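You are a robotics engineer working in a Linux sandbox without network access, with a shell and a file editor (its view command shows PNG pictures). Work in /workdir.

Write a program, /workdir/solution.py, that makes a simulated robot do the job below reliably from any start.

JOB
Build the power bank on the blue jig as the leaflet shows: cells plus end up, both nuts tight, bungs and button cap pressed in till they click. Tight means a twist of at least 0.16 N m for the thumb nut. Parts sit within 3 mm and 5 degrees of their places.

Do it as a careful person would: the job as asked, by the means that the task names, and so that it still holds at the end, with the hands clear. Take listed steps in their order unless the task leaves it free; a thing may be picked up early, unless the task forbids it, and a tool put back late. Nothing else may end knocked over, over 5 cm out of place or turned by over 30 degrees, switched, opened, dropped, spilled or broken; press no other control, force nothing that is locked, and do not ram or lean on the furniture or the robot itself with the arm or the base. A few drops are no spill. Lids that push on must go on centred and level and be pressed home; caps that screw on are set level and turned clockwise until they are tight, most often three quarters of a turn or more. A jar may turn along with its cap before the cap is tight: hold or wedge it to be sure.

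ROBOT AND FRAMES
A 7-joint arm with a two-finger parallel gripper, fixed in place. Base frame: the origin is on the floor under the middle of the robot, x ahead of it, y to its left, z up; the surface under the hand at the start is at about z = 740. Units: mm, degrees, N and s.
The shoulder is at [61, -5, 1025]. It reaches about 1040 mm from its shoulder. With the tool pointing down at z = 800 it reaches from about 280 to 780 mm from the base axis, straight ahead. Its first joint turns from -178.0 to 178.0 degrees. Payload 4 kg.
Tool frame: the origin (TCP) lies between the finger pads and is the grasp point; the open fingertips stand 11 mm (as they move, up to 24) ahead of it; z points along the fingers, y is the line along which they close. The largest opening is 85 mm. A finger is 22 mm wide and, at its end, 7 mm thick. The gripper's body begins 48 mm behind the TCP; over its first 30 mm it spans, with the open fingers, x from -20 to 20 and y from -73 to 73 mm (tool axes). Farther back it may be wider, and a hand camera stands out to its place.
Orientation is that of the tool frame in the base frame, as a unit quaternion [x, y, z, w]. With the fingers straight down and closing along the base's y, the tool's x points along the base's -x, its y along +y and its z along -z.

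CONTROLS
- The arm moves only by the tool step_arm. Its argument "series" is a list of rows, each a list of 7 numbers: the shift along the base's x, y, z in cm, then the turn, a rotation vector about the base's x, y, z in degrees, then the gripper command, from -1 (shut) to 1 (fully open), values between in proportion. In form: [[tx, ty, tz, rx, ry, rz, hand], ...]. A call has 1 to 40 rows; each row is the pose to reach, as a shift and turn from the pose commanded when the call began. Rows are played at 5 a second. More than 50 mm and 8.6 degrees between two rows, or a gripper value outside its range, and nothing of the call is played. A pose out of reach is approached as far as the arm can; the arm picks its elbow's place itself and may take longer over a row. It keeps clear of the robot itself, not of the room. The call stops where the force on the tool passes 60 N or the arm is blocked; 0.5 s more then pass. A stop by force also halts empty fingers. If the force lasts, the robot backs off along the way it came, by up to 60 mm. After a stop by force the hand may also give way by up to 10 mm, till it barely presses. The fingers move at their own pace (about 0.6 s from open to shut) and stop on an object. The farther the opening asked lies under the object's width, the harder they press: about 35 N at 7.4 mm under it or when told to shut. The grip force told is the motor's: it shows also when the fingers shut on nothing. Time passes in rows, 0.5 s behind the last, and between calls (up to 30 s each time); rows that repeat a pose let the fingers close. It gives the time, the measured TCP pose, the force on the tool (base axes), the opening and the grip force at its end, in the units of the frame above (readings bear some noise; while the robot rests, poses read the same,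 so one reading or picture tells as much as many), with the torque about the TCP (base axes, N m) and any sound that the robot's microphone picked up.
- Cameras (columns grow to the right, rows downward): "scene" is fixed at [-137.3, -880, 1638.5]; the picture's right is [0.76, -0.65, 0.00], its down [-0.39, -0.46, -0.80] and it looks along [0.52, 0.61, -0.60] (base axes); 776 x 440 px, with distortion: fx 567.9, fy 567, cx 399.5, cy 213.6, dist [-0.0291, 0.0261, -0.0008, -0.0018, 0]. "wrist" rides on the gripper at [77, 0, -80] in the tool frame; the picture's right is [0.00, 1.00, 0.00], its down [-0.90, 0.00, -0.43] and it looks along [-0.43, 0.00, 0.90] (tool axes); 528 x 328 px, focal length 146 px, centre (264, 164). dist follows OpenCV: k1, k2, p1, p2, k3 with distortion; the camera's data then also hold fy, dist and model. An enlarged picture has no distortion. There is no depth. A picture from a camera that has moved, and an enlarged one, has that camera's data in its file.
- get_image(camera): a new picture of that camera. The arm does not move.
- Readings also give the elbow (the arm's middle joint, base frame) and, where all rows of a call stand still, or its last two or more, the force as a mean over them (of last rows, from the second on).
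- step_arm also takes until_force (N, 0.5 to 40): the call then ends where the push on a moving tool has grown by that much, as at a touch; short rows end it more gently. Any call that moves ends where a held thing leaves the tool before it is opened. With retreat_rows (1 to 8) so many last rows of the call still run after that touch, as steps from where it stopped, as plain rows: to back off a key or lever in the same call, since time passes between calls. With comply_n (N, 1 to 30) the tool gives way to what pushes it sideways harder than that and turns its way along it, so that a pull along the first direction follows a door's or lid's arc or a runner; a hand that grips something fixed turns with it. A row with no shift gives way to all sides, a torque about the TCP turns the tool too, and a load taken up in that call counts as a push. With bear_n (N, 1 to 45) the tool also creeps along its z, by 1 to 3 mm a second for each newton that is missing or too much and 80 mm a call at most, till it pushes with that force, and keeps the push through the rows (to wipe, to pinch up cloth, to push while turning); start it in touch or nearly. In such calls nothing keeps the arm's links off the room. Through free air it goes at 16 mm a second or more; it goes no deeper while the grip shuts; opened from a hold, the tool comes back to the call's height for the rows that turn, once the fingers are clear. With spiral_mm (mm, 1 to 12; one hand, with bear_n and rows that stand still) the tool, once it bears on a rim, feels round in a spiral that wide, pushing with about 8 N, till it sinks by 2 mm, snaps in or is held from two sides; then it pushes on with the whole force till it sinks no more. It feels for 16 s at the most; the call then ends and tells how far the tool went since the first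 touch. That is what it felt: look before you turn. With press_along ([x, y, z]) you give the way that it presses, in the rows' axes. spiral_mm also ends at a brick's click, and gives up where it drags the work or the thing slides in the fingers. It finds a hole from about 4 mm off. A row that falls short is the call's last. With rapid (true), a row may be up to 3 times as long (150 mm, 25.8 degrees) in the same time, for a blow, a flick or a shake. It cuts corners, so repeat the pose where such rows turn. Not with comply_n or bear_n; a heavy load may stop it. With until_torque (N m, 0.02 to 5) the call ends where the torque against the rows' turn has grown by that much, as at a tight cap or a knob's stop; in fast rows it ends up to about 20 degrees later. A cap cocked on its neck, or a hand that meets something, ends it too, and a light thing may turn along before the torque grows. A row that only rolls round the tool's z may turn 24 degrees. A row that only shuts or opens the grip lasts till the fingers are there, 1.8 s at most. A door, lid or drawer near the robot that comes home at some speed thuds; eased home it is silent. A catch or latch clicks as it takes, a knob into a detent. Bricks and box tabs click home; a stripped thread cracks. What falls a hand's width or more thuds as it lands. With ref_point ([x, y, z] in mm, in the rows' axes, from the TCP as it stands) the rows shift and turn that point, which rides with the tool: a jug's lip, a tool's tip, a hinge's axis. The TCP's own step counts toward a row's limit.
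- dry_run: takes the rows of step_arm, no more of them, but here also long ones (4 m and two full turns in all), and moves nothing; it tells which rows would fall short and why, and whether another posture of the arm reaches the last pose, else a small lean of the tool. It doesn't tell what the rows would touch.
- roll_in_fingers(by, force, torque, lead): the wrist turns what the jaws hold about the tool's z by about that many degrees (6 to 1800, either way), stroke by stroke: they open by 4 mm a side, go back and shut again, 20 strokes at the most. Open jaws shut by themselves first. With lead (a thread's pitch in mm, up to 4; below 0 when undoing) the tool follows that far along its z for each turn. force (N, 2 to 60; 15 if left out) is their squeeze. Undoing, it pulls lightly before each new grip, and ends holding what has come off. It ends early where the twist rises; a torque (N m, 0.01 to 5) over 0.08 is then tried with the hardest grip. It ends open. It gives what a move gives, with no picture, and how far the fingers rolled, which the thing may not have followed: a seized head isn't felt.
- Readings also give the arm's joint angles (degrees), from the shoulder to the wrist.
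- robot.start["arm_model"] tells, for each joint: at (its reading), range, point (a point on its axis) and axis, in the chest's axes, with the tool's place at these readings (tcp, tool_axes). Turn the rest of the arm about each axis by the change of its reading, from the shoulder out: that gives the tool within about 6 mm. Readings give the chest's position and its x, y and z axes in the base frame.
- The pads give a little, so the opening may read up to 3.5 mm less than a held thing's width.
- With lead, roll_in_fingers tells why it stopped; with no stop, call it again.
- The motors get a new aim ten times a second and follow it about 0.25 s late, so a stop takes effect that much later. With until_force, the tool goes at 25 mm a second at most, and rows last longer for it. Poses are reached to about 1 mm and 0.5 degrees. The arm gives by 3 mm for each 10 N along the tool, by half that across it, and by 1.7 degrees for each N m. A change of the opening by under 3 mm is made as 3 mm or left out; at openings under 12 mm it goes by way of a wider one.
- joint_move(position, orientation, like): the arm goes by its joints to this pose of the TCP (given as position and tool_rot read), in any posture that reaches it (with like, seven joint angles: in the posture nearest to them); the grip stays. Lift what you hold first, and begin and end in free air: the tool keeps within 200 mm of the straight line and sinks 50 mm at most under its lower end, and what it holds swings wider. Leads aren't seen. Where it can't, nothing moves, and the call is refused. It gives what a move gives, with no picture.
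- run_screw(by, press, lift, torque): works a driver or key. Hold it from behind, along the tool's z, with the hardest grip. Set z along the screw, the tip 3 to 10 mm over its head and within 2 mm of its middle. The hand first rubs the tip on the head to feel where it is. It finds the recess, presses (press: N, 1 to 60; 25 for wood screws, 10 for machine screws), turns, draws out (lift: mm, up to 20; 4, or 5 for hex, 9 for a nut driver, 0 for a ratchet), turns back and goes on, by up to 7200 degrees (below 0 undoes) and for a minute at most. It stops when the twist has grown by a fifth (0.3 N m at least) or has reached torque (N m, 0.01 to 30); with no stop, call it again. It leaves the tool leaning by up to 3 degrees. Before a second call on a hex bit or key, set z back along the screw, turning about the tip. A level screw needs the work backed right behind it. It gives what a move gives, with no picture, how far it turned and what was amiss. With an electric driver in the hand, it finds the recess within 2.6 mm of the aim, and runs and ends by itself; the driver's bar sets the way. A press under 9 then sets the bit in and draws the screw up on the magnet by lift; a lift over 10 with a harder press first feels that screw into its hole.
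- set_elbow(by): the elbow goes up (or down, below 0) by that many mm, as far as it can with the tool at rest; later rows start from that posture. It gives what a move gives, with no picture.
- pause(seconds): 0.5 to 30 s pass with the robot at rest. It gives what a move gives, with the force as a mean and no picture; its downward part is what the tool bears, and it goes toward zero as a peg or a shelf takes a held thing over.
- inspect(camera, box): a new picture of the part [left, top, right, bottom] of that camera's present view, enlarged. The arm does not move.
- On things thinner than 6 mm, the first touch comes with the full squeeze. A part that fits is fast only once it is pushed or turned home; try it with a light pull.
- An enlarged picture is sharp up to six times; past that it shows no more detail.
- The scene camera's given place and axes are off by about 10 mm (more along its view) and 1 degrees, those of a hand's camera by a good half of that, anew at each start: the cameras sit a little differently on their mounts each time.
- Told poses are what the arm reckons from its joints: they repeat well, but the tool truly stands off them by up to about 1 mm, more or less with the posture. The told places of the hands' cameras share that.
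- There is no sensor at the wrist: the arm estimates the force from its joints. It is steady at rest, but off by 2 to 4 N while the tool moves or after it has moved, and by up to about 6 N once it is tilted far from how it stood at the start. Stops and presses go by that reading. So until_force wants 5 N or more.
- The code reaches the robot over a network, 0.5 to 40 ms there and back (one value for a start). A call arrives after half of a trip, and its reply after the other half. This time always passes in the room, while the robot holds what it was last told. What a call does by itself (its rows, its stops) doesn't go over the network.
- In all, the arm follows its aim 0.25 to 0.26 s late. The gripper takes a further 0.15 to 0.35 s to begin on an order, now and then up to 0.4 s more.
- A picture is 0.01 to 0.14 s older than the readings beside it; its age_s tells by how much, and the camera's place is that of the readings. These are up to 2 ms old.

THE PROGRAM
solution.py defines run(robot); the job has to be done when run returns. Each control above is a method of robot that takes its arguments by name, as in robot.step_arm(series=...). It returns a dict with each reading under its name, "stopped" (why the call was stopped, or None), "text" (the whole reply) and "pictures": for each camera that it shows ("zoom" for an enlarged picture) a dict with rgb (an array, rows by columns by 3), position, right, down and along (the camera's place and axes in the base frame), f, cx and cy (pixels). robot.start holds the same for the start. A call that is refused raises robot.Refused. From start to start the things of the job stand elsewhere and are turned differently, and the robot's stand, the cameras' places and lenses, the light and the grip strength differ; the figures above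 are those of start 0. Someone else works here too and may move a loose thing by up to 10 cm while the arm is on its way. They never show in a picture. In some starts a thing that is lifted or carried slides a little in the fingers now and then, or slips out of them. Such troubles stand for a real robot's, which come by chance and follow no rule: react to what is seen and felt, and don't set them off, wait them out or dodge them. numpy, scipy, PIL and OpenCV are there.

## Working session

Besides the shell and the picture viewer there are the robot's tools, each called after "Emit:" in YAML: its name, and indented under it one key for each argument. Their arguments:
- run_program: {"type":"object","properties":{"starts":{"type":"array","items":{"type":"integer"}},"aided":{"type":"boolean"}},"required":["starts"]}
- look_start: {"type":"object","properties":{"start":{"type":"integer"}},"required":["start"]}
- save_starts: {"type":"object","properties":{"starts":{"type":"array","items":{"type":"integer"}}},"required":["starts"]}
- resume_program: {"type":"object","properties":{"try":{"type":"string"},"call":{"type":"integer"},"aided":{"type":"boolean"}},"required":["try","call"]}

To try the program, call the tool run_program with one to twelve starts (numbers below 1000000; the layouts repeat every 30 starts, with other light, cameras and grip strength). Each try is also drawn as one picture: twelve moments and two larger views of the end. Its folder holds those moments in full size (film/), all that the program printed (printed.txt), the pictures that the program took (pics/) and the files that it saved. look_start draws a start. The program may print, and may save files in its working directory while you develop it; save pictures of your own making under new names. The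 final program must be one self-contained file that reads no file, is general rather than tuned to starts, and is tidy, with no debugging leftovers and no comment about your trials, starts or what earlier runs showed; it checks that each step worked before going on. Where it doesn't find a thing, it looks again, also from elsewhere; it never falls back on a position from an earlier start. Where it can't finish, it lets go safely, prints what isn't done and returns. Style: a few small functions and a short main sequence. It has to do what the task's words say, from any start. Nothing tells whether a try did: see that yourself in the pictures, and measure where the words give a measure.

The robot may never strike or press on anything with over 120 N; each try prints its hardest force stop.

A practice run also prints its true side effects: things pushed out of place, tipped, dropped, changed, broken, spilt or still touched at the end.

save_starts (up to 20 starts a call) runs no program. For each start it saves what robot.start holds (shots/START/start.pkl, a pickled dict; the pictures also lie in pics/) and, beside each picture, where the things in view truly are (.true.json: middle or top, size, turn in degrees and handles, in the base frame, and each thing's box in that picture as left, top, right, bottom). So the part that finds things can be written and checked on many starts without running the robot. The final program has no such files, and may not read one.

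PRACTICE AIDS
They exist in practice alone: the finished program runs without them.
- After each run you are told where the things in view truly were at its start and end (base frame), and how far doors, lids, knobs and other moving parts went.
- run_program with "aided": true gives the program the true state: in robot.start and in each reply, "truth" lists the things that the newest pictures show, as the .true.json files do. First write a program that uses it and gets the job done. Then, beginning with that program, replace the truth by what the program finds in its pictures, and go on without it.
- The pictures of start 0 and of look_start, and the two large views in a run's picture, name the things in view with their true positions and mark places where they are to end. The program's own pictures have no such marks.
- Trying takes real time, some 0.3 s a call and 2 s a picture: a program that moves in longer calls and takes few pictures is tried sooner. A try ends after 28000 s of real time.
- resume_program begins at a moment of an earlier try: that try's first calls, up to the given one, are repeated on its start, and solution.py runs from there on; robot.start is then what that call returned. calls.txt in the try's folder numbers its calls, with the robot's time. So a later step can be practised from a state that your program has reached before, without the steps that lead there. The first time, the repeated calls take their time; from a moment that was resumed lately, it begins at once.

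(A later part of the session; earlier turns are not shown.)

```bash
cd /workdir && cat src/40_find.py src/50_bench.py
```

```text
# ---------------------------------------------------------------- finding and measuring things

RESTING = (20, 20, 1.0, 0.5, 0.5, 20)  # how far a pose may be off: shifts, then turns
TIPPED = (20, 20, 5, 20, 20, 20)


def adjust(kind, views, place, slack, reaches):
    """Finds the numbers for which the pose `place(numbers)` best fits the pictures' edges."""
    numbers, firmness = np.zeros(len(slack)), np.diag(1 / np.square(slack))
    for reach in reaches:
        pairs = [(view, *view.edges(kind, place(numbers), reach)) for view in views]

        def misses(values):
            pose = place(values)
            return np.concatenate([((view.project(carry(pose, points)) - pixels) * normals).sum(1)
                                   for view, points, pixels, normals, _ in pairs])

        weight = np.concatenate([pair[-1] for pair in pairs]) ** 2
        miss = misses(numbers)
        slope = np.array([misses(numbers + 0.01 * unit) - miss for unit in np.eye(len(slack))]) * 100
        change = np.zeros(len(slack))
        for _ in range(5):
            trust = weight / (1 + (3 * (miss + change @ slope) / reach) ** 2) / reach
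            change = -np.linalg.solve(slope * trust @ slope.T + firmness,
                                      slope @ (trust * miss) + firmness @ numbers)
        numbers = numbers + change
    return place(numbers)


def rate(kind, pose, views):
    """How well the pictures bear out the model's outline on all of its sides, from 0 to 1.
    Each picture may be a little off, as the arm's poses are."""
    borne, wanted = np.zeros(8), np.zeros(8)
    for view in views:
        reach = max(1.5, 0.6 * view.scale(pose[:3, 3]))
        own = adjust(kind, [view], lambda numbers: nudged(pose, view.eye[:3, :2] @ numbers),
                     (0.2, 0.2), (2 * reach, reach)[:2 * len(views) - 2])
        points, pixels, normals, weight = view.edges(kind, own, reach)
        miss = ((view.project(carry(own, points)) - pixels) * normals).sum(1)
        sides = np.cos(np.radians(heading(normals)[:, None] - np.arange(0, 360, 45))).clip(0) ** 4
        borne += weight * np.exp(-(miss / reach) ** 2) @ sides
        wanted += sides.sum(0)
    return np.exp(np.log((borne + 0.25) / (wanted + 1) + 0.04).mean())


def fit(thing, views, slack=RESTING, off=2.0, axes=np.eye(3)):
    """The thing moved onto its edges from up to `off` mm away; the slack is along `axes`."""
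    kind, pivot = thing.kind, thing.pose @ frame(thing.kind.middle)

    def place(numbers):
        return nudged(pivot, axes @ numbers[:3], axes @ numbers[3:]) @ frame(-kind.middle)

    widest = max(2.5, off * max(view.scale(thing.middle) for view in views))
    pose = adjust(kind, views, place, slack, np.geomspace(widest, max(1.5, widest / 6), 5))
    if len(views) == 1 and slack not in (RESTING, TIPPED): show(views[0], thing, Thing(kind, pose))  # DBG
    return Thing(kind, pose, rate(kind, pose, views))


def scan(kind, views, poses, shifts, step):
    """Scores every pose at every shift, coarsely."""
    middle = carry(poses[0], kind.middle)
    scores = np.zeros((len(poses), len(shifts)))
    for view in views:
        shrink = min(1.0, 1.2 / step / view.scale(middle))
        maps = view.evidence(kind, shrink)
        moves = view.project(middle + shifts) - view.project(middle)
        for score, pose in zip(scores, poses):
            points, normals, sort = view.outline(kind, pose, 48)
            at = np.rint((view.project(carry(pose, points)) + moves[:, None] + 0.5) * shrink + 0.5)
            at = np.clip(at, 0, np.array(maps.shape[:1:-1]) - 1).astype(int)
            way = np.rint(heading(normals) / 22.5).astype(int) % 16
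            share = 1 / np.sqrt(((normals @ normals.T) ** 4).sum(1))
            score += np.sqrt(maps[sort, way, at[..., 1], at[..., 0]]) @ share / share.sum() / len(views)
    return scores ** 2


def search(kind, views, spot, span, floors, tries=3, leaning=False):
    """The likeliest way for a thing of this kind to rest within `span` mm of the spot."""
    step, poses = span / 10, []
    for rest, period in kind.rests(leaning):
        length = np.ptp(carry(rest, kind.corners), axis=0)[:2].max()
        yaws = np.linspace(0, period, int(np.radians(period) * length / step / 3.5) + 1, False)
        poses += [frame((*spot[:2], floors[0]), (0, 0, yaw)) @ rest for yaw in yaws
                  if kind is not LEAFLET or abs(yaw - 90) < 40]
    grid = np.linspace(-span, span, 21)
    shifts = np.array(list(product(np.subtract(floors, floors[0]), grid, grid)))[:, ::-1]
    scores = scan(kind, views, poses, shifts, step).reshape(len(poses), len(floors), -1)
    tops, picks = scores.max(2), []
    for k, level in zip(*np.unravel_index(np.argsort(-tops, axis=None), tops.shape)):
        pose = nudged(poses[k], shifts[level * scores.shape[2] + scores[k, level].argmax()])
        if len(picks) == tries * len(floors) or tops[k, level] < 0.7 * tops.max():
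            break
        if all(level != other or norm(turn_between(pose, near)) > 25 for other, near in picks):
            picks.append((level, pose))
    return best_of(fit(Thing(kind, pose), views, TIPPED if leaning else RESTING, 2 * step + leaning)
                   for _, pose in picks)


def best_of(things):
    return max(things, key=lambda thing: thing.score, default=None)


def right_end_up(cell, views):
    """The cell with its plus end on the side where the pictures show a white ring."""
    vote = 0
    for view, (z, sign) in product(views, ((CELL.size[2], 1), (0, -1))):
        points = carry(cell.pose, circle(11.5, z))
        facing = sign * np.cos(np.radians(angle(cell.pose[:3, 2], view.eye[:3, 3] - points[0])))
        tones = sample(view.tone(CELL), view.project(points)[None].astype(np.float32))[0]
        vote += sign * max(facing - 0.1, 0) * (0.5 - tones) @ view.shows(points)
    flip = frame(CELL.middle, (180 * (vote < 0), 0, 0)) @ frame(-CELL.middle)
    return Thing(CELL, cell.pose @ flip, cell.score)


def measure(guess, views, floors):
    """How a thing near the guess rests, whether flat on a floor or leaning on something."""
    kind, spot, span = guess.kind, guess.middle, 7 + 0.05 * max(guess.kind.size)
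    flat = search(kind, views, spot, span, floors, 4)
    flat = best_of(fit(start, views) for start in (*flat.shifts(), guess.levelled()))
    tipped = fit(flat, views, TIPPED, 3)
    if kind.size[0] < 30 and flat.score < 0.65:
        tipped = best_of([tipped, search(kind, views, spot, span, floors[:1], 8, leaning=True)])
    tipped = fit(tipped, views, TIPPED, 2)
    flat = best_of([flat, fit(tipped.levelled(), views)])
    say("measure", desc(flat), desc(tipped))  # DBG
    [show(view, flat, tipped) for view in views]  # DBG
    best = tipped if tipped.score > flat.score + 0.05 else flat
    return right_end_up(best, views) if kind is CELL else best


def hints(kind, view, z, known):
    """How much each pixel suggests a thing of this kind that isn't known yet."""
    if kind.colour in (None, pale):
        size = int(26 * view.focal / (view.eye[2, 3] - z)) | 1
        light, window = np.log(view.rgb[..., 1] + 20), np.ones((size, size), np.uint8)
        picture = 3 * (cv2.morphologyEx(light, cv2.MORPH_CLOSE, window)
                       - cv2.morphologyEx(light, cv2.MORPH_OPEN, window))
    else:
        picture = view.tone(kind).copy()
    for thing in known:
        bearer = thing.kind is TRAY and kind.loose or thing.kind is RACK and kind in (CELL, PILLAR)
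        for solid in thing.solids()[bearer:]:
            pixels = cv2.convexHull(view.project(solid).clip(-9999, 9999).astype(np.int32))
            cv2.fillConvexPoly(picture, pixels, 0)
            cv2.polylines(picture, [pixels], True, 0, 5)
    return np.minimum(picture, 1)


def spots(kind, views, area, z, known):
    """Places in the area (least and greatest x, y) where such a thing may be, the likeliest first."""
    corner, size = area[0], ((area[1] - area[0]) / 2).astype(int)
    total, cover = np.zeros((2, size[1], size[0]), np.float32)
    for view in views:
        lens = np.array([[view.focal, 0, view.centre[0]], [0, view.focal, view.centre[1]], [0, 0, 1]])
        warp = lens @ inv(view.eye)[:3] @ [[2, 0, corner[0]], [0, 2, corner[1]], [0, 0, z], [0, 0, 1]]
        picture = hints(kind, view, z, known)
        for layer, source in ((total, picture), (cover, np.ones_like(picture))):
            layer += cv2.warpPerspective(source, warp, tuple(map(int, size)),
                                         flags=cv2.INTER_LINEAR | cv2.WARP_INVERSE_MAP)
    radius = max(kind.size[:2]) / 4
    heat = cv2.GaussianBlur(total / np.maximum(cover, 1), (0, 0), radius * 0.6)
    least = 0.02 * kind.size[1] / kind.size[0]
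    while heat.max() > max(least, 0):
        _, top, _, at = cv2.minMaxLoc(heat)
        least = max(least, top * 0.08)
        cv2.circle(heat, at, int(radius * 1.5) + 2, 0, -1)
        yield np.r_[corner + 2 * np.array(at), z]


def calibrate(camera, jig, views, play):
    """Corrects the camera's place on the hand from views of the jig, whose height is known.
    The camera may turn about the TCP, and shift by about `play` mm."""
    def place(numbers):
        camera.mount = frame(numbers[4:7], numbers[7:]) @ mount
        return frame(jig.pose[:3, 3] + numbers[:3], UP * (heading(jig.pose[:3, 0]) + numbers[3]))

    mount, slack = camera.mount, (20, 20, 0.01, 5, play, play, play, 1, 1, 1)
    pose = adjust(JIG, views, place, slack, np.geomspace(4 + 4.5 * play, 1.5, 10))
    return Thing(JIG, pose, rate(JIG, pose, views))


def align(camera, view):
    """Shifts the camera's place on the hand so that it sees the open fingers where they are."""
    fingers, view.screens = Thing(FINGERS, view.tool), []
    for off in (3, 0.5):
        fingers = fit(fingers, [view], (5, 5, 5, 0.01, 0.01, 0.01), off)
    camera.mount = inv(fingers.pose) @ view.eye
    return fingers


# ---------------------------------------------------------------- the bench

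TABLE = np.array([(-345.0, -615.0), (440.0, 615.0)])  # its corners, from the jig that is fixed on it
TALLEST = 135.0


class Relief:
    """The height of the table, the walls and some solids, each grown by a margin."""

    def __init__(self, bench, solids, margin):
        self.corner = bench.area[0] - 200
        self.heights = np.full(np.ptp(TABLE, axis=0).astype(int) + 210, bench.table, np.float32)
        self.heights[-10:] = self.heights[:, -10:] = bench.table + 2000
        for solid in sorted(solids, key=lambda solid: solid[:, 2].max()):
            outline = np.rint(16 * (solid[:, :2] - self.corner)[:, ::-1]).astype(np.int32)
            cv2.fillConvexPoly(self.heights, cv2.convexHull(outline), solid[:, 2].max(), shift=4)
        window = cv2.getStructuringElement(cv2.MORPH_ELLIPSE, (2 * margin + 1,) * 2)
        self.heights = cv2.dilate(self.heights, window)

    def depth(self, points):
        """How far each point lies under the surface."""
        at = (points[..., :2] - self.corner + 0.5).astype(int).clip(0, np.array(self.heights.shape) - 1)
        return self.heights[at[..., 0], at[..., 1]] - points[..., 2]


class Bench:
    """What is known of the table and the things on it."""

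    def __init__(self, arm):
        self.arm, self.camera = arm, Camera(arm)
        self.table, self.things, self.jig, self.area = 740.0, [], None, None
        self.misses = []  # the tool's poses in grips that came to nothing

    def others(self, thing=None):
        return [other for other in self.things if other is not thing]

    def built(self, kind):
        return [thing for thing in self.things if thing.kind is kind and thing.seated]

    def loose(self, near):
        """The parts that aren't built in yet, by their distance from a point."""
        return sorted((thing for thing in self.things if thing.kind.loose and not thing.seated),
                      key=lambda thing: norm((thing.middle - near)[:2]))

    def relief(self, margin, without=None, more=()):
        solids = [solid for thing in self.others(without) for solid in thing.solids()]
        return Relief(self, solids + list(more), margin)

    def travel(self, goal, load=np.zeros((0, 3)), opening=None):
        """Goes to a pose with the hand, and the load's points in it, passing above everything."""
        points = np.vstack([hand_points(int(self.arm.asked)), load])
        self.arm.travel(goal, points, self.table + TALLEST + 15, opening)

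    def glance(self, point, distance, width, turned=0, lean=0, aside=0):
        """A picture of a point from as near to that distance as the things around it allow."""
        pose = self.camera.station(point, distance, turned, lean, aside)
        if self.things:
            relief = self.relief(12)
            for farther in range(0, 200, 20):
                pose = self.camera.station(point, distance + farther, turned, lean, aside)
                if relief.depth(carry(pose, hand_points(int(WIDEST)))).max() < -20:
                    break
            else:
                pose = self.camera.station(point, distance + 100, 0, 35)
        self.travel(pose)
        return self.camera.look(point, width)

    def around(self, point, distance, width):
        """Pictures of a point from the left, from the front and from the right."""
        return [self.glance(point, distance + more, width, 0, lean, aside * distance)
                for more, lean, aside in ((0, 10, 0.9), (30, 35, 0), (0, 10, -0.9))]

    def find_jig(self):
        """Finds the jig, and with it the table and the camera's true place on the hand."""
        for y in (0, 250, -250):
            spot = np.array([550, y, self.table])
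            view = self.glance(spot, 380, 800)
            self.camera.white = np.median(view.rgb[:200].reshape(-1, 3), axis=0)
            area = spot[:2] + np.array([(-250, -400), (200, 400)])
            found = [search(JIG, [view], at, 50, [self.table])
                     for at in islice(spots(JIG, [view], area, self.table + 12, []), 4)]
            jig = best_of(found)
            if jig and jig.score > 0.3:
                views = [self.glance(jig.middle, 245, 420, turned, 10) for turned in (100, -100)]
                views += self.around(jig.middle, 270, 340)
                close = self.camera.look(self.arm.pose[:3, 3], 130)
                jig.pose[2, 3] = self.touch(np.r_[jig.middle[:2], self.table + 12]) - 12
                jig = calibrate(self.camera, jig, views + [view], 8)
                fingers = align(self.camera, close)
                self.jig = calibrate(self.camera, jig, views + [view], 0.01)
                say("jig", desc(self.jig), fingers.score, shift_between(close.tool, fingers.pose), (self.camera.mount - MOUNT)[:3, 3], turn_between(MOUNT, self.camera.mount))  # DBG
                if min(self.jig.score, fingers.score) > 0.4:
                    self.table, self.things, self.jig.seated = self.jig.pose[2, 3], [self.jig], True
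                    self.area = self.jig.middle[:2] + TABLE
                    return
        raise Trouble("the jig was not found")

    def touch(self, point):
        """The height of the surface near a point, as the shut fingers feel it."""
        tool = tool_pose(point + UP * fingertips(0), 0)
        self.travel(nudged(tool, 15 * UP), opening=0)
        height = self.arm.lower(tool, 4, 0, -4, -8)
        self.arm.move(nudged(tool, 40 * UP))
        self.arm.move(opening=WIDEST)
        return point[2] + height

    def survey(self, lean=0):
        """Pictures of the whole table."""
        places = [self.jig.pose[:3, 3] + (x, y, 0) for k, y in enumerate(range(-460, 461, 230))
                  for x in (-190, 30, 250)[::(-1) ** k]]
        return [self.glance(place, 370, 545, -bearing(place), lean) for place in places]

    def floors(self, kind, spot):
        """The heights at which a thing near this spot could rest."""
        levels, doubt = {0}, kind.size[1] / 2 + 10
        for thing in self.things if kind.loose else ():
            beyond = max(abs(carry(inv(thing.pose), spot)[:2]) - np.divide(thing.kind.size[:2], 2))
            if beyond < doubt:
                levels |= set(thing.kind.floors)
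            if beyond < -2 * doubt and thing.kind.floors:
                levels -= {0}
        return self.table + np.array(sorted(levels))

    def discover(self, kind, views):
        """Things of this kind that the pictures seem to show and that are new, the best first."""
        limit, found = 50 if kind.colour in (None, pale) else 2 * kind.count + 2, []
        for spot in islice(spots(kind, views, self.area, self.table + kind.middle[2] + 3, self.things), limit):
            near = [view for view in views if view.shows(spot[None], -0.2 * kind.size[0])[0]]
            if near:
                found.append(search(kind, near, spot, 8 + 0.18 * max(kind.size), self.floors(kind, spot), 2))
        ground, distinct = self.relief(0), []
        for thing in sorted(found, key=lambda thing: -thing.score):
            if ground.depth(thing.middle[None])[0] < -0.1 * kind.size[2] and all(
                    norm((thing.middle - other.middle)[:2]) > 0.9 * kind.size[1] for other in distinct):
                distinct.append(thing)
        return distinct

    def take_stock(self, lean=0):
        """Surveys the table anew for everything that isn't built in; returns the doubtful finds."""
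        views, doubtful = self.survey(lean), []
        self.camera.white = np.median([view.rgb[::8, ::8] for view in views], axis=(0, 1, 2))
        self.things = [thing for thing in self.things if thing.seated]
        for kind in (LEAFLET, TRAY, RACK, SLEEVE, BAR, BOARD, CRADLE, LID, CELL, PILLAR, BUNG, CAP,
                     NUT, SPACER):
            wanted = kind.count - len(self.built(kind))
            found = self.discover(kind, views) if wanted else []
            likely = [thing for thing in found[:wanted] if thing.score > 0.2]
            self.things += likely
            doubtful += found[len(likely):wanted + 4]
        say("stock", *[desc(thing) for thing in self.things])  # DBG
        return doubtful

    def near(self, thing):
        """The solids that may hide some of a thing."""
        bottom = carry(thing.pose, thing.kind.corners)[:, 2].min()
        return [solid for other in self.others(thing) for solid in other.solids()
                if solid[:, 2].max() > bottom + 4 and norm(solid.mean(0) - thing.middle) < 300
                ] + thing.solids()[len(thing.kind.bodies):]

    def watch(self, thing):
        """A picture of a thing from where the hand is."""
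        view = self.camera.look(thing.middle, 45 + 1.5 * max(thing.kind.size))
        return view.behind(self.near(thing))

    def examine(self, thing):
        """Looks closely at a thing and measures how it rests; the score tells if it is there."""
        size = max(thing.kind.size)
        views = [view.behind(self.near(thing))
                 for view in self.around(thing.middle, 190 + 0.3 * size, 60 + 1.7 * size)]
        return measure(thing, views, self.floors(thing.kind, thing.middle))

    def leads(self, kind, near):
        """Guesses at a part, each with the score that proves it: where such a part was last
        seen, round about there, and wherever a new survey suggests one."""
        for thing in self.loose(near):
            if thing.kind is kind:
                yield thing, 0.4
                self.things.remove(thing)
                for other in self.discover(kind, self.around(thing.middle, 330, 520))[:3]:
                    say("around", desc(other))  # DBG
                    yield other, 0.4
        for lean, least in ((15, 0.37), (-15, 0.34), (0, 0.31)):
            doubtful = self.take_stock(lean)
            yield from ((thing, least) for thing in self.loose(near) + doubtful if thing.kind is kind)

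    def locate(self, kind, near):
        """A loose part of this kind, freshly measured; those near a point are tried first."""
        for guess, least in self.leads(kind, near):
            seen = self.examine(guess)
            if seen.score > least:
                self.things = self.others(guess) + [seen]
                return seen
        raise Trouble(f"no {kind.name} was found")

    def free_spots(self, thing):
        """Clear places on the table that the arm reaches well, the best first."""
        relief, half = self.relief(0, thing), thing.kind.size[0] / 2
        room = [cv2.distanceTransform((relief.heights < self.table + over).astype(np.uint8), cv2.DIST_L2, 5)
                for over in (1, 30)]
        places = np.dstack(np.indices(relief.heights.shape)) + relief.corner
        worth = (3 * np.minimum(room[0], 45 + half) + np.minimum(room[1], 120 + half)
                 - 0.5 * abs(norm(places - SHOULDER[:2], axis=2) - 450))
        worth[((places < self.area[0] + 70 + half) | (places > self.area[1] - 150)).any(2)] = -np.inf
        for _ in range(3):
            spot = places.reshape(-1, 2)[worth.argmax()]
            worth[norm(places - spot, axis=2) < 120] = -np.inf
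            yield np.r_[spot, self.table]
```

```bash
cd /workdir && cat src/60_plan.py src/70_work.py
```

```text
# ---------------------------------------------------------------- choosing a grip

WALL, ENTRY = 2.0, 20.0  # a lying sleeve is taken by its end wall, with a finger reaching into it
END, SWIVEL = 66, 75     # a flat part is turned over by its end, which swivels in the fingers
PIVOT = frame((END, 0, 0), (0, -SWIVEL, 0)) @ frame((-END, 0, 0))


@dataclass
class Plan:
    cost: float
    width: float
    play: float        # how much wider than the part the fingers open
    grasp: np.ndarray  # the tool as it takes the part
    held: np.ndarray   # the part in the tool frame
    goal: np.ndarray   # where the part is to go
    drop: float        # how far above that the fingers have to let go


def pinches(kind, moving_only):
    """Ways to pinch a part: a frame at the top of the line of contact with y across the part,
    the width there, the line's length, how far beside the line a pad still holds, and a cost."""
    width, low, high = kind.grip
    if kind is CRADLE and moving_only:
        return [(frame((RODS[0], 0, z), UP * yaw), 5, 30, -1, abs(yaw - 90) / 90) for z in (115, 75)
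                for yaw in range(0, 180, 30)] + [(frame((0, -13, 12), ON_SIDE), 24, 26, 1, 0)]
    if kind.size[0] > 100:
        ways = [(frame((x, 0, high)), width, high - low, 1, x / 40) for x in (0, 19, 45, END)[:3 + moving_only]]
    else:
        ways = [(frame(UP * high), width, high - low, 1.5 if kind.period else -1, 0)]
        ways += [(frame(UP * high, UP * 90), kind.size[0], high - low, 3, 0.5)] * bool(kind.period)
    if moving_only and kind is SLEEVE:
        ways += [(frame((78, 0, high), UP * 90), WALL, 0, 0, 6)]
    elif moving_only:
        flip = frame(UP * (low + high), OVER)
        ways += [(flip @ pinch, *rest) for pinch, *rest in ways if not kind.flips]
        ways += [(frame(kind.middle + 9 * UP), width, 18, -1, 0.5)] * (high - low > 30)
        ways += [(frame(kind.middle, ON_SIDE) @ frame(2 * UP), kind.size[2], 4, 1.5, 1.5)]
    return ways


def holds(width, length, beside, slant):
    """Shifts of the slanted tool from a pinch's frame, each with a cost, the cheapest first."""
    if width == WALL:
        return [(0, (slant / 16, 0, -19.4 - ENTRY))] * (abs(slant) == 45)
    line, found = np.linspace(0, length, 40), []
    for aside, back in product((0, 2, -2, 4, -4, 6, -6, 8, -8), (26, 21, 17, 14, 11, 9.5, 8, 7, 6, 5, 4, 3)):
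        across = aside - line * np.sin(np.radians(slant))
        behind = back - line * np.cos(np.radians(slant))
        inside = np.minimum(11 - abs(across), np.minimum(behind, 36 - behind)) + beside
        firmness = min(1, np.clip(inside / 4, 0, 1).mean() * max(1, length / 18))
        if firmness > 0.12:
            found.append((4 * (1 - firmness) + abs(aside) / 8 + back / 200,
                          (-aside, 0, back - fingertips(width))))
    return sorted(found)


def awkward(tools):
    """What it costs to point the fingers as these poses do."""
    lean, roll = np.degrees(np.arccos(np.clip(-tools[:, 2, 2], -1, 1))), abs(tools[:, 2, 1])
    return np.where((lean > 62) | (roll > 0.6), np.inf, (lean / 42) ** 2 + 3 * roll)


def easiest(tools, extra, width, part, reliefs, drop, most):
    """Of these tool poses the one with most room, if it costs under `most`: its cost, its index,
    the fingers' play, and how far it has to stay up. The camera should see the point `part`."""
    load, sight = strain(tools), np.linspace([*MOUNT[:3, 3], 1], [*part, 1], 30)[:-6]
    hidden = reliefs[1].depth(np.einsum("kij,nj->kni", tools, sight)) > 0
    costs = (extra + awkward(tools) + np.where(load < 1, 2 * load, np.inf) + abs(twist(tools)) / 400
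             + 3 * hidden.mean(1))
    best = None
    for k, play in product(np.argsort(costs)[:24], (11, 6)):
        cost = costs[k] + (11 - play) / 5
        if cost < most:
            points = hand_points(width, width + play)
            if reliefs[0].depth(carry(tools[k], points[:900:3])).max() > drop:
                continue
            points = carry(tools[k], points)
            depth = reliefs[0].depth(points).max() + 0.7
            rise = max(0, depth)
            cost += rise / 6 + np.mean(reliefs[1].depth(points + rise * UP) > 0) * 12
            if depth <= drop and cost < most:
                most, best = cost, (cost, k, play, rise)
    return best


def plan_grip(bench, thing, goals, steepest, drop, moving_only=False):
    """The best way to take a thing so that it can be let go at one of the goals, or None."""
    kind, twins = thing.kind, thing.kind.twins()
    slim = np.maximum(1 - 5 / np.array(kind.size), 0.1)
    own = [carry(thing.pose, kind.middle + slim * (body - kind.middle)) for body in kind.bodies]
    own += thing.solids()[len(kind.bodies):] * (not moving_only)
    there = bench.relief(1, thing), bench.relief(6, thing)
    here = bench.relief(1, thing, own), there[1]
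    ends = np.array([goal @ twin for goal in goals for twin in twins])
    slants = [slant for slant in (*range(-90, 91, 10), -45, 45) if abs(slant) <= steepest]
    ways, best = [], Plan(30, *[None] * 6)
    for (pinch, width, length, beside, fee), slant in product(pinches(kind, moving_only), slants):
        rolls = (0, 9, -9, 17, -17, 25, -25) if kind is SLEEVE and moving_only and width > WALL else (0,)
        starts = np.array([thing.pose @ twin @ pinch @ frame(-6 * UP, (roll, 0, 0))
                           @ frame(6 * UP) @ inv(pinch) for roll in rolls for twin in twins])
        tool, fee = pinch @ tool_pose((0, 0, 0), 0, slant), fee + abs(slant) / 25 * (not moving_only)
        least = awkward(starts @ tool).min() + awkward(ends @ tool).min()
        fees = np.repeat(np.abs(rolls) / 5, len(twins))
        ways += [(least + fee + cost, fee + cost, width, starts, fees, tool @ frame(shift))
                 for cost, shift in holds(width, length, beside, slant) * bool(least < 30)]
    for least, cost, width, starts, fees, tool in sorted(ways, key=lambda way: way[0]):
        if least > best.cost - 0.2:
            break
        grasps = starts @ tool
        for miss in bench.misses:
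            fees = fees + 2 * (abs(grasps - miss) < (0.3, 0.3, 0.3, 20)).all((1, 2))
        part, most = inv(tool)[:3, 3], best.cost - cost
        take = easiest(grasps, fees, width, part, here, 0, most)
        leave = take and easiest(ends @ tool, 0, width, part, there, drop, most - take[0])
        if leave:
            best = Plan(cost + take[0] + leave[0], width, (take[2], leave[2]),
                        grasps[take[1]], inv(tool), ends[leave[1]], leave[3])
    return best if best.width else None


def plan_move(bench, thing):
    """A plan to move a thing to a clear spot: upright, or else so that it can be set up from there."""
    def goals(turn, yaws):
        return [frame(spot, UP * (bearing(spot) + yaw)) @ kind.resting(turn) for spot in spots for yaw in yaws]

    def set_up(thing):
        plan = plan_grip(bench, thing, goals((0, 0, 0), range(0, kind.period or 1, 30)), 90, 0.5, True)
        if plan or kind not in FLAT:
            return plan
        if thing.pose[2, 2] > -0.7:
            return plan_grip(bench, thing, goals((55, 0, 0), range(0, 360, 90)), 90, 3, True)
        return plan_grip(bench, thing, [goal @ PIVOT for goal in goals((0, 0, 0), range(0, 360, 20))], 90, 20, True)

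    kind, spots = thing.kind, list(bench.free_spots(thing))
    lying = goals(kind.tumbles[0], (0, 180) if kind.size[0] < 100 else (45, 90, 135))
    return set_up(thing) or plan_grip(
        bench, thing, [goal for goal in lying if set_up(Thing(kind, goal))] or lying, 90, 5, True)


# ---------------------------------------------------------------- handling parts

@dataclass
class Seat:
    """Where parts of a kind go; heights are those of their underside above the cradle's."""
    kind: Kind
    places: tuple      # along the cradle
    level: float       # when it is home
    mouth: float       # when it starts to go in
    guide: Kind        # what the camera aims it by
    fasten: object     # how it is put in
    steepest: int = 50  # how far the fingers may slant to it
    drop: float = 0.5  # how far it may slide home by itself; below 0, room to press it farther


def take(bench, thing, plan):
    """Picks a thing up, after a last look from just above it."""
    arm = bench.arm
    say("plan", plan.cost, plan.width, plan.play, "drop", plan.drop, "tool z", plan.grasp[:3, 2], (plan.goal @ inv(plan.held))[:3, 2], "held", plan.held[:3, 3])  # DBG
    bench.travel(drawn_in(nudged(plan.grasp, 30 * UP), np.inf), opening=plan.width + plan.play[0])
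    seen = fit(thing, [bench.watch(thing)], (3, 3, 0.2, 0.1, 0.1, 3), 3)
    say("hover", desc(seen), seen.middle - thing.middle)  # DBG
    if seen.score < 0.25 or norm(seen.middle - thing.middle) > 4:
        raise Trouble(f"the {thing.kind.name} has moved")
    grasp = seen.pose @ inv(thing.pose) @ plan.grasp
    arm.move(nudged(grasp, 22 * UP))
    if arm.lower(grasp, 0, force=8) > 1.5:
        raise Trouble(f"the fingers met something by the {thing.kind.name}")
    if plan.width == WALL and arm.move(grasp @ frame(UP * ENTRY), step=3, until_force=8):
        arm.move(grasp)
        raise Trouble("the finger did not get into the sleeve")
    arm.move(opening=plan.width - 9, rest=3)
    say("grip", arm.opening, arm.reply["grip_force"], arm.reply["wrist_force"])  # DBG
    if not arm.gripping or not -4 < arm.opening - plan.width < 1.5:
        arm.move(opening=plan.width + plan.play[0], rest=3)
        arm.move(grasp)
        raise Trouble(f"the {thing.kind.name} was not gripped")
    thing.held = nudged(plan.held, shift_between(arm.pose, grasp) @ grasp[:3, :3] * (1, 0, 1))
    arm.go(nudged(arm.aim, 22 * UP), step=6, rest=0)


def bring(bench, thing, goal):
    """Carries the held thing to a pose and measures where it sits in the fingers."""
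    arm = bench.arm
    bench.travel(goal @ inv(thing.held), np.vstack(Thing(thing.kind, thing.held).solids()))
    thing.pose, axes = arm.pose @ thing.held, arm.pose[:3, :3]
    view = bench.watch(thing)
    seen = fit(thing, [view], (0.7, 0.3, 0.7, 0.1, 0.3, 0.1), 1.5, axes)
    sideways = np.cross(axes[:, 1], UP)
    slid = best_of(fit(Thing(thing.kind, nudged(start.pose, -sunk * UP)), [view], (1, 0.3, 4, 0.1, 8, 0.1),
                       4, np.c_[sideways, axes[:, 1], np.cross(sideways, axes[:, 1])])
                   for start in thing.shifts() for sunk in (0, 5))
    for one in (seen, slid):  # DBG
        say("held", one.score, "shift", (one.middle - thing.middle) @ axes, "turn", turn_between(thing.pose, one.pose) @ axes, arm.opening)  # DBG
    if slid.score > seen.score + 0.12:
        seen = slid
    if not arm.gripping:
        raise Trouble(f"the {thing.kind.name} has left the fingers")
    if seen.score > 0.2:
        thing.pose, thing.held = seen.pose, inv(arm.pose) @ seen.pose
    return view


def let_go(arm, thing, plan):
    thing.pose, thing.held = arm.pose @ thing.held, None
    arm.move(opening=plan.width + plan.play[1], rest=3)
    arm.move(nudged(arm.aim, 30 * UP), step=8)


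def set_down(bench, thing, plan):
    """Puts the held thing down on the table. One that is being turned over is stood on its
    far end and lowered in an arc."""
    arm, flat = bench.arm, plan.goal @ inv(PIVOT)
    swivel = SWIVEL * (thing.kind in FLAT and flat[2, 2] > 0.99)
    arc = [(thing.kind.size[0] / 2 + END) * carry(frame(turn=(0, -turn, 0)), (1, 0, 0))
           for turn in np.linspace(swivel, 0, 16)]
    arc = [flat[:3, :3] @ (point - arc[-1]) for point in arc]
    bring(bench, thing, nudged(plan.goal, arc[0] + 12 * UP))
    tool = plan.goal @ inv(thing.held)
    arm.go(*(nudged(tool, point + 2 * UP) for point in arc if point[2] > plan.drop + 4),
           nudged(tool, UP * (plan.drop + 6)), step=10)
    arm.move(nudged(tool, UP * (arm.lower(tool, plan.drop + 1, -6) + 0.3)))
    let_go(arm, thing, plan)
    thing.pose = flat if swivel else thing.pose


def make_way(bench, thing):
    """What to move so that a thing can be gripped, and how: the thing itself, or a tall one by it."""
    plan = plan_move(bench, thing)
    if plan:
        return thing, plan
    for other in bench.loose(thing.middle)[1:4]:
        if other.kind in (CRADLE, CELL, PILLAR, SLEEVE):
            other = bench.locate(other.kind, other.middle)
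            plan = plan_move(bench, other)
            if plan:
                return other, plan
    raise Trouble(f"there is no way to grip the {thing.kind.name}")


def recover(bench, thing, plan):
    """Frees the hand after a failed step; what it still holds is put down again."""
    arm = bench.arm
    if thing.held is not None and arm.gripping:
        if thing.kind in FLAT:
            plan.goal = plan.grasp @ plan.held
        else:
            spot, was = next(bench.free_spots(thing)), plan.goal[:3, 3]
            plan.goal = nudged(plan.goal, spot - was, UP * (bearing(spot) - bearing(was)))
            plan.goal[2, 3] += bench.table - carry(plan.goal, thing.kind.corners)[:, 2].min()
        try:
            return set_down(bench, thing, plan)
        except Trouble:
            if arm.gripping:
                raise
    if thing.held is not None:
        thing.pose, thing.held = frame((*(arm.pose @ thing.held)[:2, 3], bench.table)), None
    arm.move(drawn_in(nudged(arm.aim, 30 * UP), np.inf), step=8)


# ---------------------------------------------------------------- building

def aim(bench, thing, plan, seat):
    """Brings the part over its seat; returns the tool's pose with the part home."""
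    over, long = UP * (seat.mouth - seat.level + 8), seat.guide is ROD and thing.kind.size[0] > 100
    view = bring(bench, thing, nudged(plan.goal, over + 30 * long * plan.goal[:3, 1]))
    if seat.guide is ROD:
        along = bench.built(CRADLE)[0].pose[:3, 0]
        places = [plan.goal[:3, 3] - UP * seat.level + x * long * along for x in RODS]
        guide = Thing(ROD, frame(min(places, key=lambda place: norm(place - view.eye[:3, 3]))))
    else:
        guide = next(other for other in bench.things if other.kind is seat.guide)
    hiders = thing.solids() + [solid for other in bench.built(LID) + bench.built(SLEEVE) for solid in other.solids()]
    view = view.behind(hiders if seat.guide is ROD else bench.near(guide))
    seen = fit(guide, [view], (0.7, 0.7, 0.1, 0.01, 0.01, 0.01), 2)
    say("guide", desc(seen), seen.middle - guide.middle)  # DBG
    tool = nudged(plan.goal, (seen.middle - guide.middle) * (seen.score > 0.3)) @ inv(thing.held)
    bench.arm.move(nudged(tool, over - 3 * UP), step=10, rest=2)
    return tool


def feel_in(arm, tool, mouth, end, enough):
    """Lowers a part through the mouth of its seat toward `end`, and tries again round about
    while it is held up higher than `enough`."""
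    height = arm.lower(tool, mouth, end)
    for k in range(30):
        if enough <= height < mouth - 4:
            height = arm.lower(nudged(tool, shift_between(tool, arm.aim) * (1, 1, 0)), end, force=14)
        if not arm.gripping:
            break
        if height < enough:
            return
        beside = nudged(tool, carry(frame(turn=UP * 137.5 * k), (0.42 * np.sqrt(k + 1), 0, 0)))
        arm.move(nudged(arm.aim, 2 * UP), nudged(beside, UP * (height + 2)), rest=0)
        height = arm.lower(beside, height, end)
    raise Trouble("the part did not go in")


def slide_in(arm, tool, depth, drop):
    feel_in(arm, tool, depth, drop if drop > 0.5 else -3, drop + 3)


def screw_on(arm, tool, depth, _):
    """Slips a nut over the rod's tip and turns it until it is down and stays tight."""
    feel_in(arm, tool, depth, 0, depth - 3.5)
    rolled = []
    for _ in range(8):
        reply = arm.note(arm.robot.roll_in_fingers(by=1800, force=15, torque=0.25, lead=0.8))
        say("roll", shift_between(tool, arm.pose), reply["text"].split("1.0]]")[-1].replace("\n", " | "))  # DBG
        arm.asked, rolled = arm.opening, rolled + [reply["fingers rolled"]]
        if "torque asked" in (reply["stopped"] or "") and rolled[-1] < 30 and sum(rolled) > 1000:
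            return
    raise Trouble("the nut did not get tight")


def press_in(arm, tool, depth, _):
    """Sets a stem into its hole and presses until it clicks: in the grip, else with the fingertips."""
    arm.sounds.clear()
    for _ in range(3):
        arm.move(nudged(arm.aim, 2 * UP), nudged(tool, UP * (depth + 4)), step=3)
        arm.lower(tool, depth, -1)
        arm.move(rest=10, bear_n=35, spiral_mm=3, press_along=[0, 0, -1])
        say("press", shift_between(tool, arm.pose), arm.reply["text"].split("first touch")[-1][:20], arm.reply.get("heard"), arm.reply["stopped"])  # DBG
        if "snap" in str(arm.sounds):
            return
        if arm.gripping and shift_between(tool, arm.pose)[2] < depth - 4:
            break
    else:
        raise Trouble("the part did not go in")
    tool = arm.pose
    arm.move(opening=arm.opening + 10, rest=3)
    arm.move(nudged(tool, 20 * UP), step=8)
    arm.move(opening=0, rest=3)
    arm.lower(tool, 7, 3, -2)
    arm.move(rest=15, bear_n=45)
    say("fingertips", shift_between(tool, arm.pose), arm.reply.get("heard"), arm.reply["wrist_force"], arm.reply["stopped"])  # DBG
    arm.move(nudged(tool, 15 * UP), step=8)
    if "snap" not in str(arm.sounds):
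        print("No click was heard.")


SEATS = (Seat(CRADLE, (0,), 0, 9, JIG, slide_in),
         Seat(CELL, POCKETS, 5, 24, CRADLE, slide_in, steepest=30, drop=8),
         Seat(PILLAR, RODS, 24, 120, ROD, slide_in, steepest=30, drop=25),
         Seat(BAR, (0,), 70, 120, ROD, slide_in),
         Seat(SPACER, RODS, 79, 120, ROD, slide_in, drop=25),
         Seat(BOARD, (0,), 88, 120, ROD, slide_in),
         Seat(SLEEVE, (0,), 10, 120, ROD, slide_in),
         Seat(LID, (0,), 101, 120, ROD, slide_in),
         Seat(NUT, RODS, 109, 120, ROD, screw_on, steepest=0),
         Seat(CAP, (0,), 102.5, 109, LID, press_in, steepest=0, drop=-2.3),
         Seat(BUNG, SLOTS, 102, 109, LID, press_in, steepest=0, drop=-2.3))


def confirm(bench, thing):
    """Looks whether a part that was let go sits where it should; if in doubt, from round about."""
    slack = (1, 1, 1, 0.1, 0.1, 1)
    seen = fit(thing, [bench.watch(thing)], slack)
    say("confirm", desc(seen), seen.middle - thing.middle)  # DBG
    if seen.score < 0.35:
        views = bench.around(thing.middle, 230, 60 + 1.5 * max(thing.kind.size))
        if fit(thing, [view.behind(bench.near(thing)) for view in views], slack).score < 0.25:
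            raise Trouble(f"the {thing.kind.name} is not in its place")


def install(bench, seat, goal):
    """Fetches a part and builds it in at the goal."""
    near = SHOULDER
    for _ in range(12):
        part = thing = bench.locate(seat.kind, near)
        plan = plan_grip(bench, part, [goal], seat.steepest, seat.drop)
        try:
            if plan:
                take(bench, part, plan)
                seat.fasten(bench.arm, aim(bench, part, plan, seat), seat.mouth - seat.level, plan.drop)
                let_go(bench.arm, part, plan)
                part.pose = goal
                confirm(bench, part)
                part.seated = True
                return part
            thing, plan = make_way(bench, part)
            take(bench, thing, plan)
            set_down(bench, thing, plan)
        except Trouble as trouble:
            print(f"{seat.kind.name}: {trouble}; trying again")
            say("TROUBLE", trouble)  # DBG
            bench.misses += [plan.grasp] if plan else []
            recover(bench, thing, plan)
        near = part.middle
    raise Trouble(f"a {seat.kind.name} could not be built in")


def build(bench):
    for seat in SEATS:
        for x in seat.places[len(bench.built(seat.kind)):]:
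            say("=====", seat.kind.name, x)  # DBG
            base = bench.built(CRADLE)[0].pose if bench.built(CRADLE) else bench.jig.pose @ frame((0, 0, 12))
            thing = install(bench, seat, base @ frame((x, 0, seat.level)))
            if seat.kind is CRADLE:
                thing.pose = fit(thing, bench.around(thing.middle, 230, 260), (2, 2, 0.1, 0.01, 0.01, 1)).pose
                say("cradle", desc(thing), inv(bench.jig.pose) @ thing.pose[:, 3])  # DBG
            checkpoint(bench, seat, x)  # DBG


def run(robot):
    arm = Arm(robot)
    bench = Bench(arm)
    try:
        bench.find_jig()
        bench.take_stock()
        checkpoint(bench, None, 0)  # DBG
        build(bench)
        print("Done.")
    except (Trouble, robot.Refused) as trouble:
        print("Not done:", trouble)
    arm.move(drawn_in(nudged(arm.aim, 100 * UP), np.inf))
```

```bash
cd /workdir && ls; ls -d tries/* runs/* 2>/dev/null | tail -30; cat dev_solution.py; cat devlog.py; cat tt.sh; cat ed.py; cat build.py
```

```text
__pycache__
build.py
collect.py
core.py
dev_solution.py
devlog.py
ds.py
ed.py
exp.py
fixck.py
jl.py
lg.py
meas.py
ml.py
mont.py
off.py
old
pics
resume.py
resume.txt
runs
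shots
solution.py
src
start0
t1.py
t2.py
t_cal.py
t_cal2.py
t_disc.py
t_elbow.py
t_fing.py
t_fing2.py
t_flip.py
t_ik.py
t_meas.py
t_plan.py
t_res.py
t_show.py
t_slide.py
t_slips.py
t_tumble.py
tr.py
tt.sh
vs.py
runs/019_start2
runs/019_start3
runs/019_start4
runs/019_start5
runs/019_start6
runs/020_start11
runs/020_start13
runs/020_start14
runs/020_start16
runs/020_start18
runs/020_start3
runs/020_start6
runs/020_start7
runs/020_start8
runs/020_start9
runs/021_start3
runs/021_start6
runs/022_start1
runs/022_start10
runs/022_start11
runs/022_start13
runs/022_start14
runs/022_start2
runs/022_start4
runs/022_start5
runs/022_start7
runs/022_start8
runs/023_start3
runs/023_start6
runs/023_start7
import sys,os,time,pickle,traceback
sys.path.insert(0,'/workdir')
import devlog, core, cv2
cv2.setNumThreads(1)
MODE='core'
def run(robot):
    r=devlog.Logged(robot)
    try:
        if robot.start['time_s']<1: __import__(MODE).run(r)
        else:
            import resume; resume.run(r)
    except RuntimeError as e: print(e)
    except Exception: traceback.print_exc(file=sys.stdout)
    finally: r.save()
"""Development wrapper: records every call and reply."""
import pickle, os, time, numpy as np
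def pack(r):
    import cv2
    r=dict(r); r['pictures']={k:{**v,'rgb':cv2.imencode('.png',v['rgb'])[1]} for k,v in r.get('pictures',{}).items()}; return r
class Logged:
    def __init__(self, robot):
        CURRENT[0]=self; self._r=robot; self.start=robot.start; self.Refused=robot.Refused; self.log=[('start',{},pack(robot.start))]; self.t0=time.time()
    def __getattr__(self,name):
        f=getattr(self._r,name)
        def call(**kw):
            r=f(**kw); self.log.append((name,kw,pack(r)))
            if time.time()-self.t0>4500: raise RuntimeError('dev time limit')
            return r
        return call
    def save(self):
        import cv2
        out=self.log
        pickle.dump(out,open('log.pkl','wb'))
        print('real time',round(time.time()-self.t0),'cpu',round(time.process_time()),'MB',__import__('resource').getrusage(0).ru_maxrss//1024,'calls',len(out),'pics',sum(len(r['pictures']) for _,_,r in out))
def load(d):
    import cv2
    L=pickle.load(open(d+'/log.pkl','rb'))
    for n,kw,r in L:
        for v in r['pictures'].values(): v['rgb']=cv2.imdecode(v['rgb'],1)
    return L
TR=[0]; CURRENT=[None]; SHOWN=[]
def say(*a):
    n=len(CURRENT[0].log)-1 if CURRENT[0] else 0
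    s=f'[{n}] '+' '.join(str(np.round(x,2).tolist()) if isinstance(x,(np.ndarray,float,list,tuple)) else str(x) for x in a)
    if CURRENT[0]: open('trace.txt','a').write(s+'\n')
    else: print(s)
    if a[0]=='=====': TR[0]=0
    if a[0]=='TROUBLE':
        TR[0]+=1
        if TR[0]>=5: raise RuntimeError('dev trouble limit')
def desc(t):
    m=t.middle; P=t.pose
    return f"{t.kind.name.split()[-1]}({m[0]:.1f},{m[1]:.1f},{m[2]:.1f} y{np.degrees(np.arctan2(P[1,0],P[0,0])):.1f} t{np.degrees(np.arccos(np.clip(P[2,2],-1,1))):.1f} s{t.score:.2f})"
def show(view,*things):
    """Draws the things (first green, last magenta) on the view."""
    import cv2
    if not CURRENT[0]: return
    im=np.clip(view.rgb,0,255).astype(np.uint8)
    for t,col in zip(things,[(0,255,0),(255,0,255)][-len(things):]):
        P=view.outline(t.kind,t.pose,110)[0]@t.pose[:3,:3].T+t.pose[:3,3]
        for p in view.project(P[view.shows(P)]): cv2.circle(im,tuple((p*16).astype(int)),10,col,-1,cv2.LINE_AA,4)
    n=len(CURRENT[0].log)-1; SHOWN.append(n); k=SHOWN.count(n)
    cv2.imwrite(f'v{n:04d}_{k}.jpg',im[...,::-1])
def checkpoint(bench,seat,x):
    if not CURRENT[0]: return
    n=len(CURRENT[0].log)-1
    try: D=pickle.load(open('checkpoints.pkl','rb'))
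    except Exception: D={}
    D[n]=dict(things=[(t.kind.name,t.pose,t.score,t.seated) for t in bench.things],mount=bench.camera.mount,white=bench.camera.white,table=bench.table,area=bench.area,asked=bench.arm.asked,done=(seat.kind.name if seat else None,x))
    pickle.dump(D,open('checkpoints.pkl','wb')); say('checkpoint',n)
#!/bin/bash
# tt.sh run from-pattern count : trace with repeated 'lower' lines squeezed
f=$(ls -d runs/$1*|head -1)/trace.txt
awk -v a="$2" -v b="$3" '{n=substr($1,2)+0} n>=a&&n<=b{ if($2=="lower"){c++; if(c<=3)print; else {last=$0}} else {if(c>3)print "   ...(" c " lowers) " last; c=0; print}}' $f | cut -c1-${4:-190}
def sub(f,*pairs):
    f='/workdir/src/'+f.removesuffix('.py')+'.py' if f[0].isdigit() else f
    s=open(f).read()
    for a,b in zip(pairs[::2],pairs[1::2]):
        assert a in s,(f,a); s=s.replace(a,b)
    open(f,'w').write(s)
def between(f,a,b,new):
    f='/workdir/src/'+f.removesuffix('.py')+'.py' if f[0].isdigit() else f
    s=open(f).read(); i=s.index(a); j=s.index(b,i) if b else len(s)
    open(f,'w').write(s[:i]+new+s[j:])
"""Concatenates src/*.py into core.py (development module)."""
import glob
src=''.join(open(f).read() for f in sorted(glob.glob('/workdir/src/*.py')))
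open('/workdir/core.py','w').write(src.rstrip()+'\n')
print(len(src.splitlines()),'lines')
```

View /workdir/start0/pics/000_scene.png

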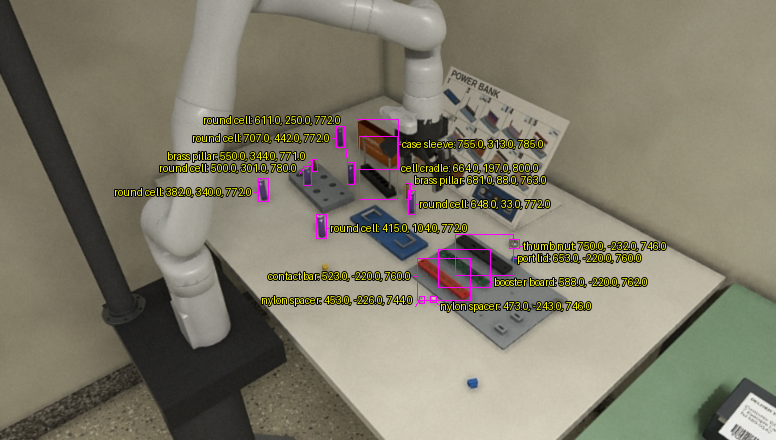

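```bash
cd /workdir && for d in runs/022_*; do echo "== $d"; grep -v '^\s*$' $d/printed.txt | cut -c1-150 | tail -12; done; cat exp.py resume.py
```

```text
== runs/022_start1
cell: the arm was stopped on its way (stopped in row 12: the held thing left the tool; the commanded pose is now the measured one); trying again
bung: the arm was stopped on its way (stopped in row 13: the held thing left the tool; the commanded pose is now the measured one); trying again
Not done: it found no way there; nothing moved
real time 2654 cpu 124 MB 362 calls 619 pics 179
== runs/022_start10
pillar: the arm was stopped on its way (stopped in row 3: the held thing left the tool; the commanded pose is now the measured one); trying again
sleeve: the sleeve did not come up; trying again
bung: there is no way to grip the bung; trying again
bung: there is no way to grip the bung; trying again
bung: there is no way to grip the bung; trying again
bung: there is no way to grip the bung; trying again
bung: there is no way to grip the bung; trying again
dev trouble limit
real time 2608 cpu 115 MB 370 calls 568 pics 168
== runs/022_start11
cradle: the arm was stopped on its way (stopped in row 4: the held thing left the tool; the commanded pose is now the measured one); trying again
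sleeve: the arm was stopped on its way (stopped in row 7: the held thing left the tool; the commanded pose is now the measured one); trying again
sleeve: the arm was stopped on its way (stopped in row 20: the held thing left the tool; the commanded pose is now the measured one); trying again
Not done: no sleeve was found
real time 1480 cpu 158 MB 370 calls 586 pics 213
== runs/022_start13
cradle: the cradle did not come up; trying again
cell: the arm was stopped on its way (stopped in row 15: the held thing left the tool; the commanded pose is now the measured one); trying again
Not done: it found no way there; nothing moved
real time 765 cpu 73 MB 374 calls 257 pics 86
== runs/022_start14
Not done: it found no way there; nothing moved
real time 832 cpu 76 MB 363 calls 271 pics 88
== runs/022_start2
cradle: the arm was stopped on its way (stopped in row 5: the held thing left the tool; the commanded pose is now the measured one); trying again
Not done: no cradle was found
real time 933 cpu 188 MB 391 calls 298 pics 129
== runs/022_start4
thumb nut: the arm was stopped on its way (stopped in row 9: the held thing left the tool; the commanded pose is now the measured one); trying again
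bung: the arm was stopped on its way (stopped in row 10: the held thing left the tool; the commanded pose is now the measured one); trying again
bung: the arm was stopped on its way (stopped in row 12: the held thing left the tool; the commanded pose is now the measured one); trying again
Done.
real time 2857 cpu 132 MB 361 calls 687 pics 207
== runs/022_start5
Done.
real time 2550 cpu 96 MB 369 calls 578 pics 167
== runs/022_start7
Done.
real time 2646 cpu 105 MB 362 calls 616 pics 177
== runs/022_start8
cell: the arm was stopped on its way (stopped in row 11: the held thing left the tool; the commanded pose is now the measured one); trying again
cell: the arm was stopped on its way (stopped in row 10: the held thing left the tool; the commanded pose is now the measured one); trying again
cell: the arm was stopped on its way (stopped in row 8: the held thing left the tool; the commanded pose is now the measured one); trying again
thumb nut: the arm was stopped on its way (stopped in row 13: the held thing left the tool; the commanded pose is now the measured one); trying again
Done.
real time 3207 cpu 198 MB 387 calls 818 pics 241
"""Practice experiments."""
import numpy as np, core as C
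from core import *
from devlog import say, desc
def begin(robot):
    arm=Arm(robot); b=Bench(arm); b.find_jig(); b.take_stock(); checkpoint(b,None,0); return b
def ups(b,t): return [frame(s,UP*(bearing(s)+y)) for s in list(b.free_spots(t))[:2] for y in range(0,180,30)]
def topple(b,kind,roll,h):
    t=b.locate(kind,SHOULDER); plan=plan_grip(b,t,ups(b,t),40,0.5)
    if not plan:
        t,plan=make_way(b,t); take(b,t,plan); set_down(b,t,plan); return topple(b,kind,roll,h)
    take(b,t,plan); bring(b,t,nudged(plan.goal,h*UP))
    g=nudged(plan.goal@frame(turn=(roll,0,0)),h*UP); b.arm.move(g@inv(t.held)); b.arm.move(opening=85,rest=4)
    b.arm.move(b.arm.aim@frame(-40*UP)); t.pose,t.held=plan.goal,None
def right(b,kind):
    for k in range(4):
        t=b.locate(kind,SHOULDER); say('located',desc(t))
        if t.pose[2,2]**2>0.99 and k: return
        try:
            t,plan=make_way(b,t); take(b,t,plan); set_down(b,t,plan)
        except Trouble as e: say('TROUBLE',e); recover(b,t,plan)
def flip(b,kind):
    t=b.locate(kind,SHOULDER); plan=plan_move(b,t); take(b,t,plan); set_down(b,t,plan)
    t=b.locate(kind,SHOULDER)
    t.pose=t.pose@frame(kind.middle,OVER)@frame(-kind.middle); plan=plan_move(b,t); say('flip plan',plan is not None)
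    if not plan: return
    if plan.goal[2,2]<-0.9:
        take(b,t,plan); set_down(b,t,plan); t=b.locate(kind,t.middle)
        t.pose=t.pose@frame(kind.middle,OVER)@frame(-kind.middle); plan=plan_move(b,t)
    take(b,t,plan); set_down(b,t,plan); say('laid',desc(t))
    for v in b.around(t.middle,200,230): show(v,t)
def run(robot):
    for k in FLAT: k.rests=(lambda f:lambda leaning=False:f(leaning)[:1])(k.rests)
    b=begin(robot)
    for f,*a in [(topple,CRADLE,50,70),(right,CRADLE),(topple,SLEEVE,35,25),(right,SLEEVE),(flip,BAR),(flip,LID),(flip,BOARD)]:
        say('=====',f.__name__,a[0].name)
        try: f(b,*a)
        except Trouble as e:
            say('FAILED',e)
            for t in b.things: t.held=None
"""Continues from a checkpoint named in /workdir/resume.txt: '<run dir> <call>'."""
import pickle, core as C, devlog
KINDS={k.name:k for k in vars(C).values() if isinstance(k,C.Kind)}
def restore(robot):
    d,n=open('/workdir/resume.txt').read().split()[:2]
    S=pickle.load(open(f'/workdir/runs/{d}/checkpoints.pkl','rb'))[int(n)]
    arm=C.Arm(robot); b=C.Bench(arm); arm.asked=S['asked']
    b.things=[C.Thing(KINDS[k],p,s,z) for k,p,s,z in S['things']]; b.jig=b.things[0]; b.jig.seated=True
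    b.table,b.area,b.camera.mount,b.camera.white=S['table'],S['area'],S['mount'],S['white']
    return b
def run(robot):
    b=restore(robot)
    try: C.build(b)
    except (C.Trouble,robot.Refused) as t: print('Not done:',t)
    b.arm.move(C.drawn_in(C.nudged(b.arm.aim,100*C.UP),1e9))
```

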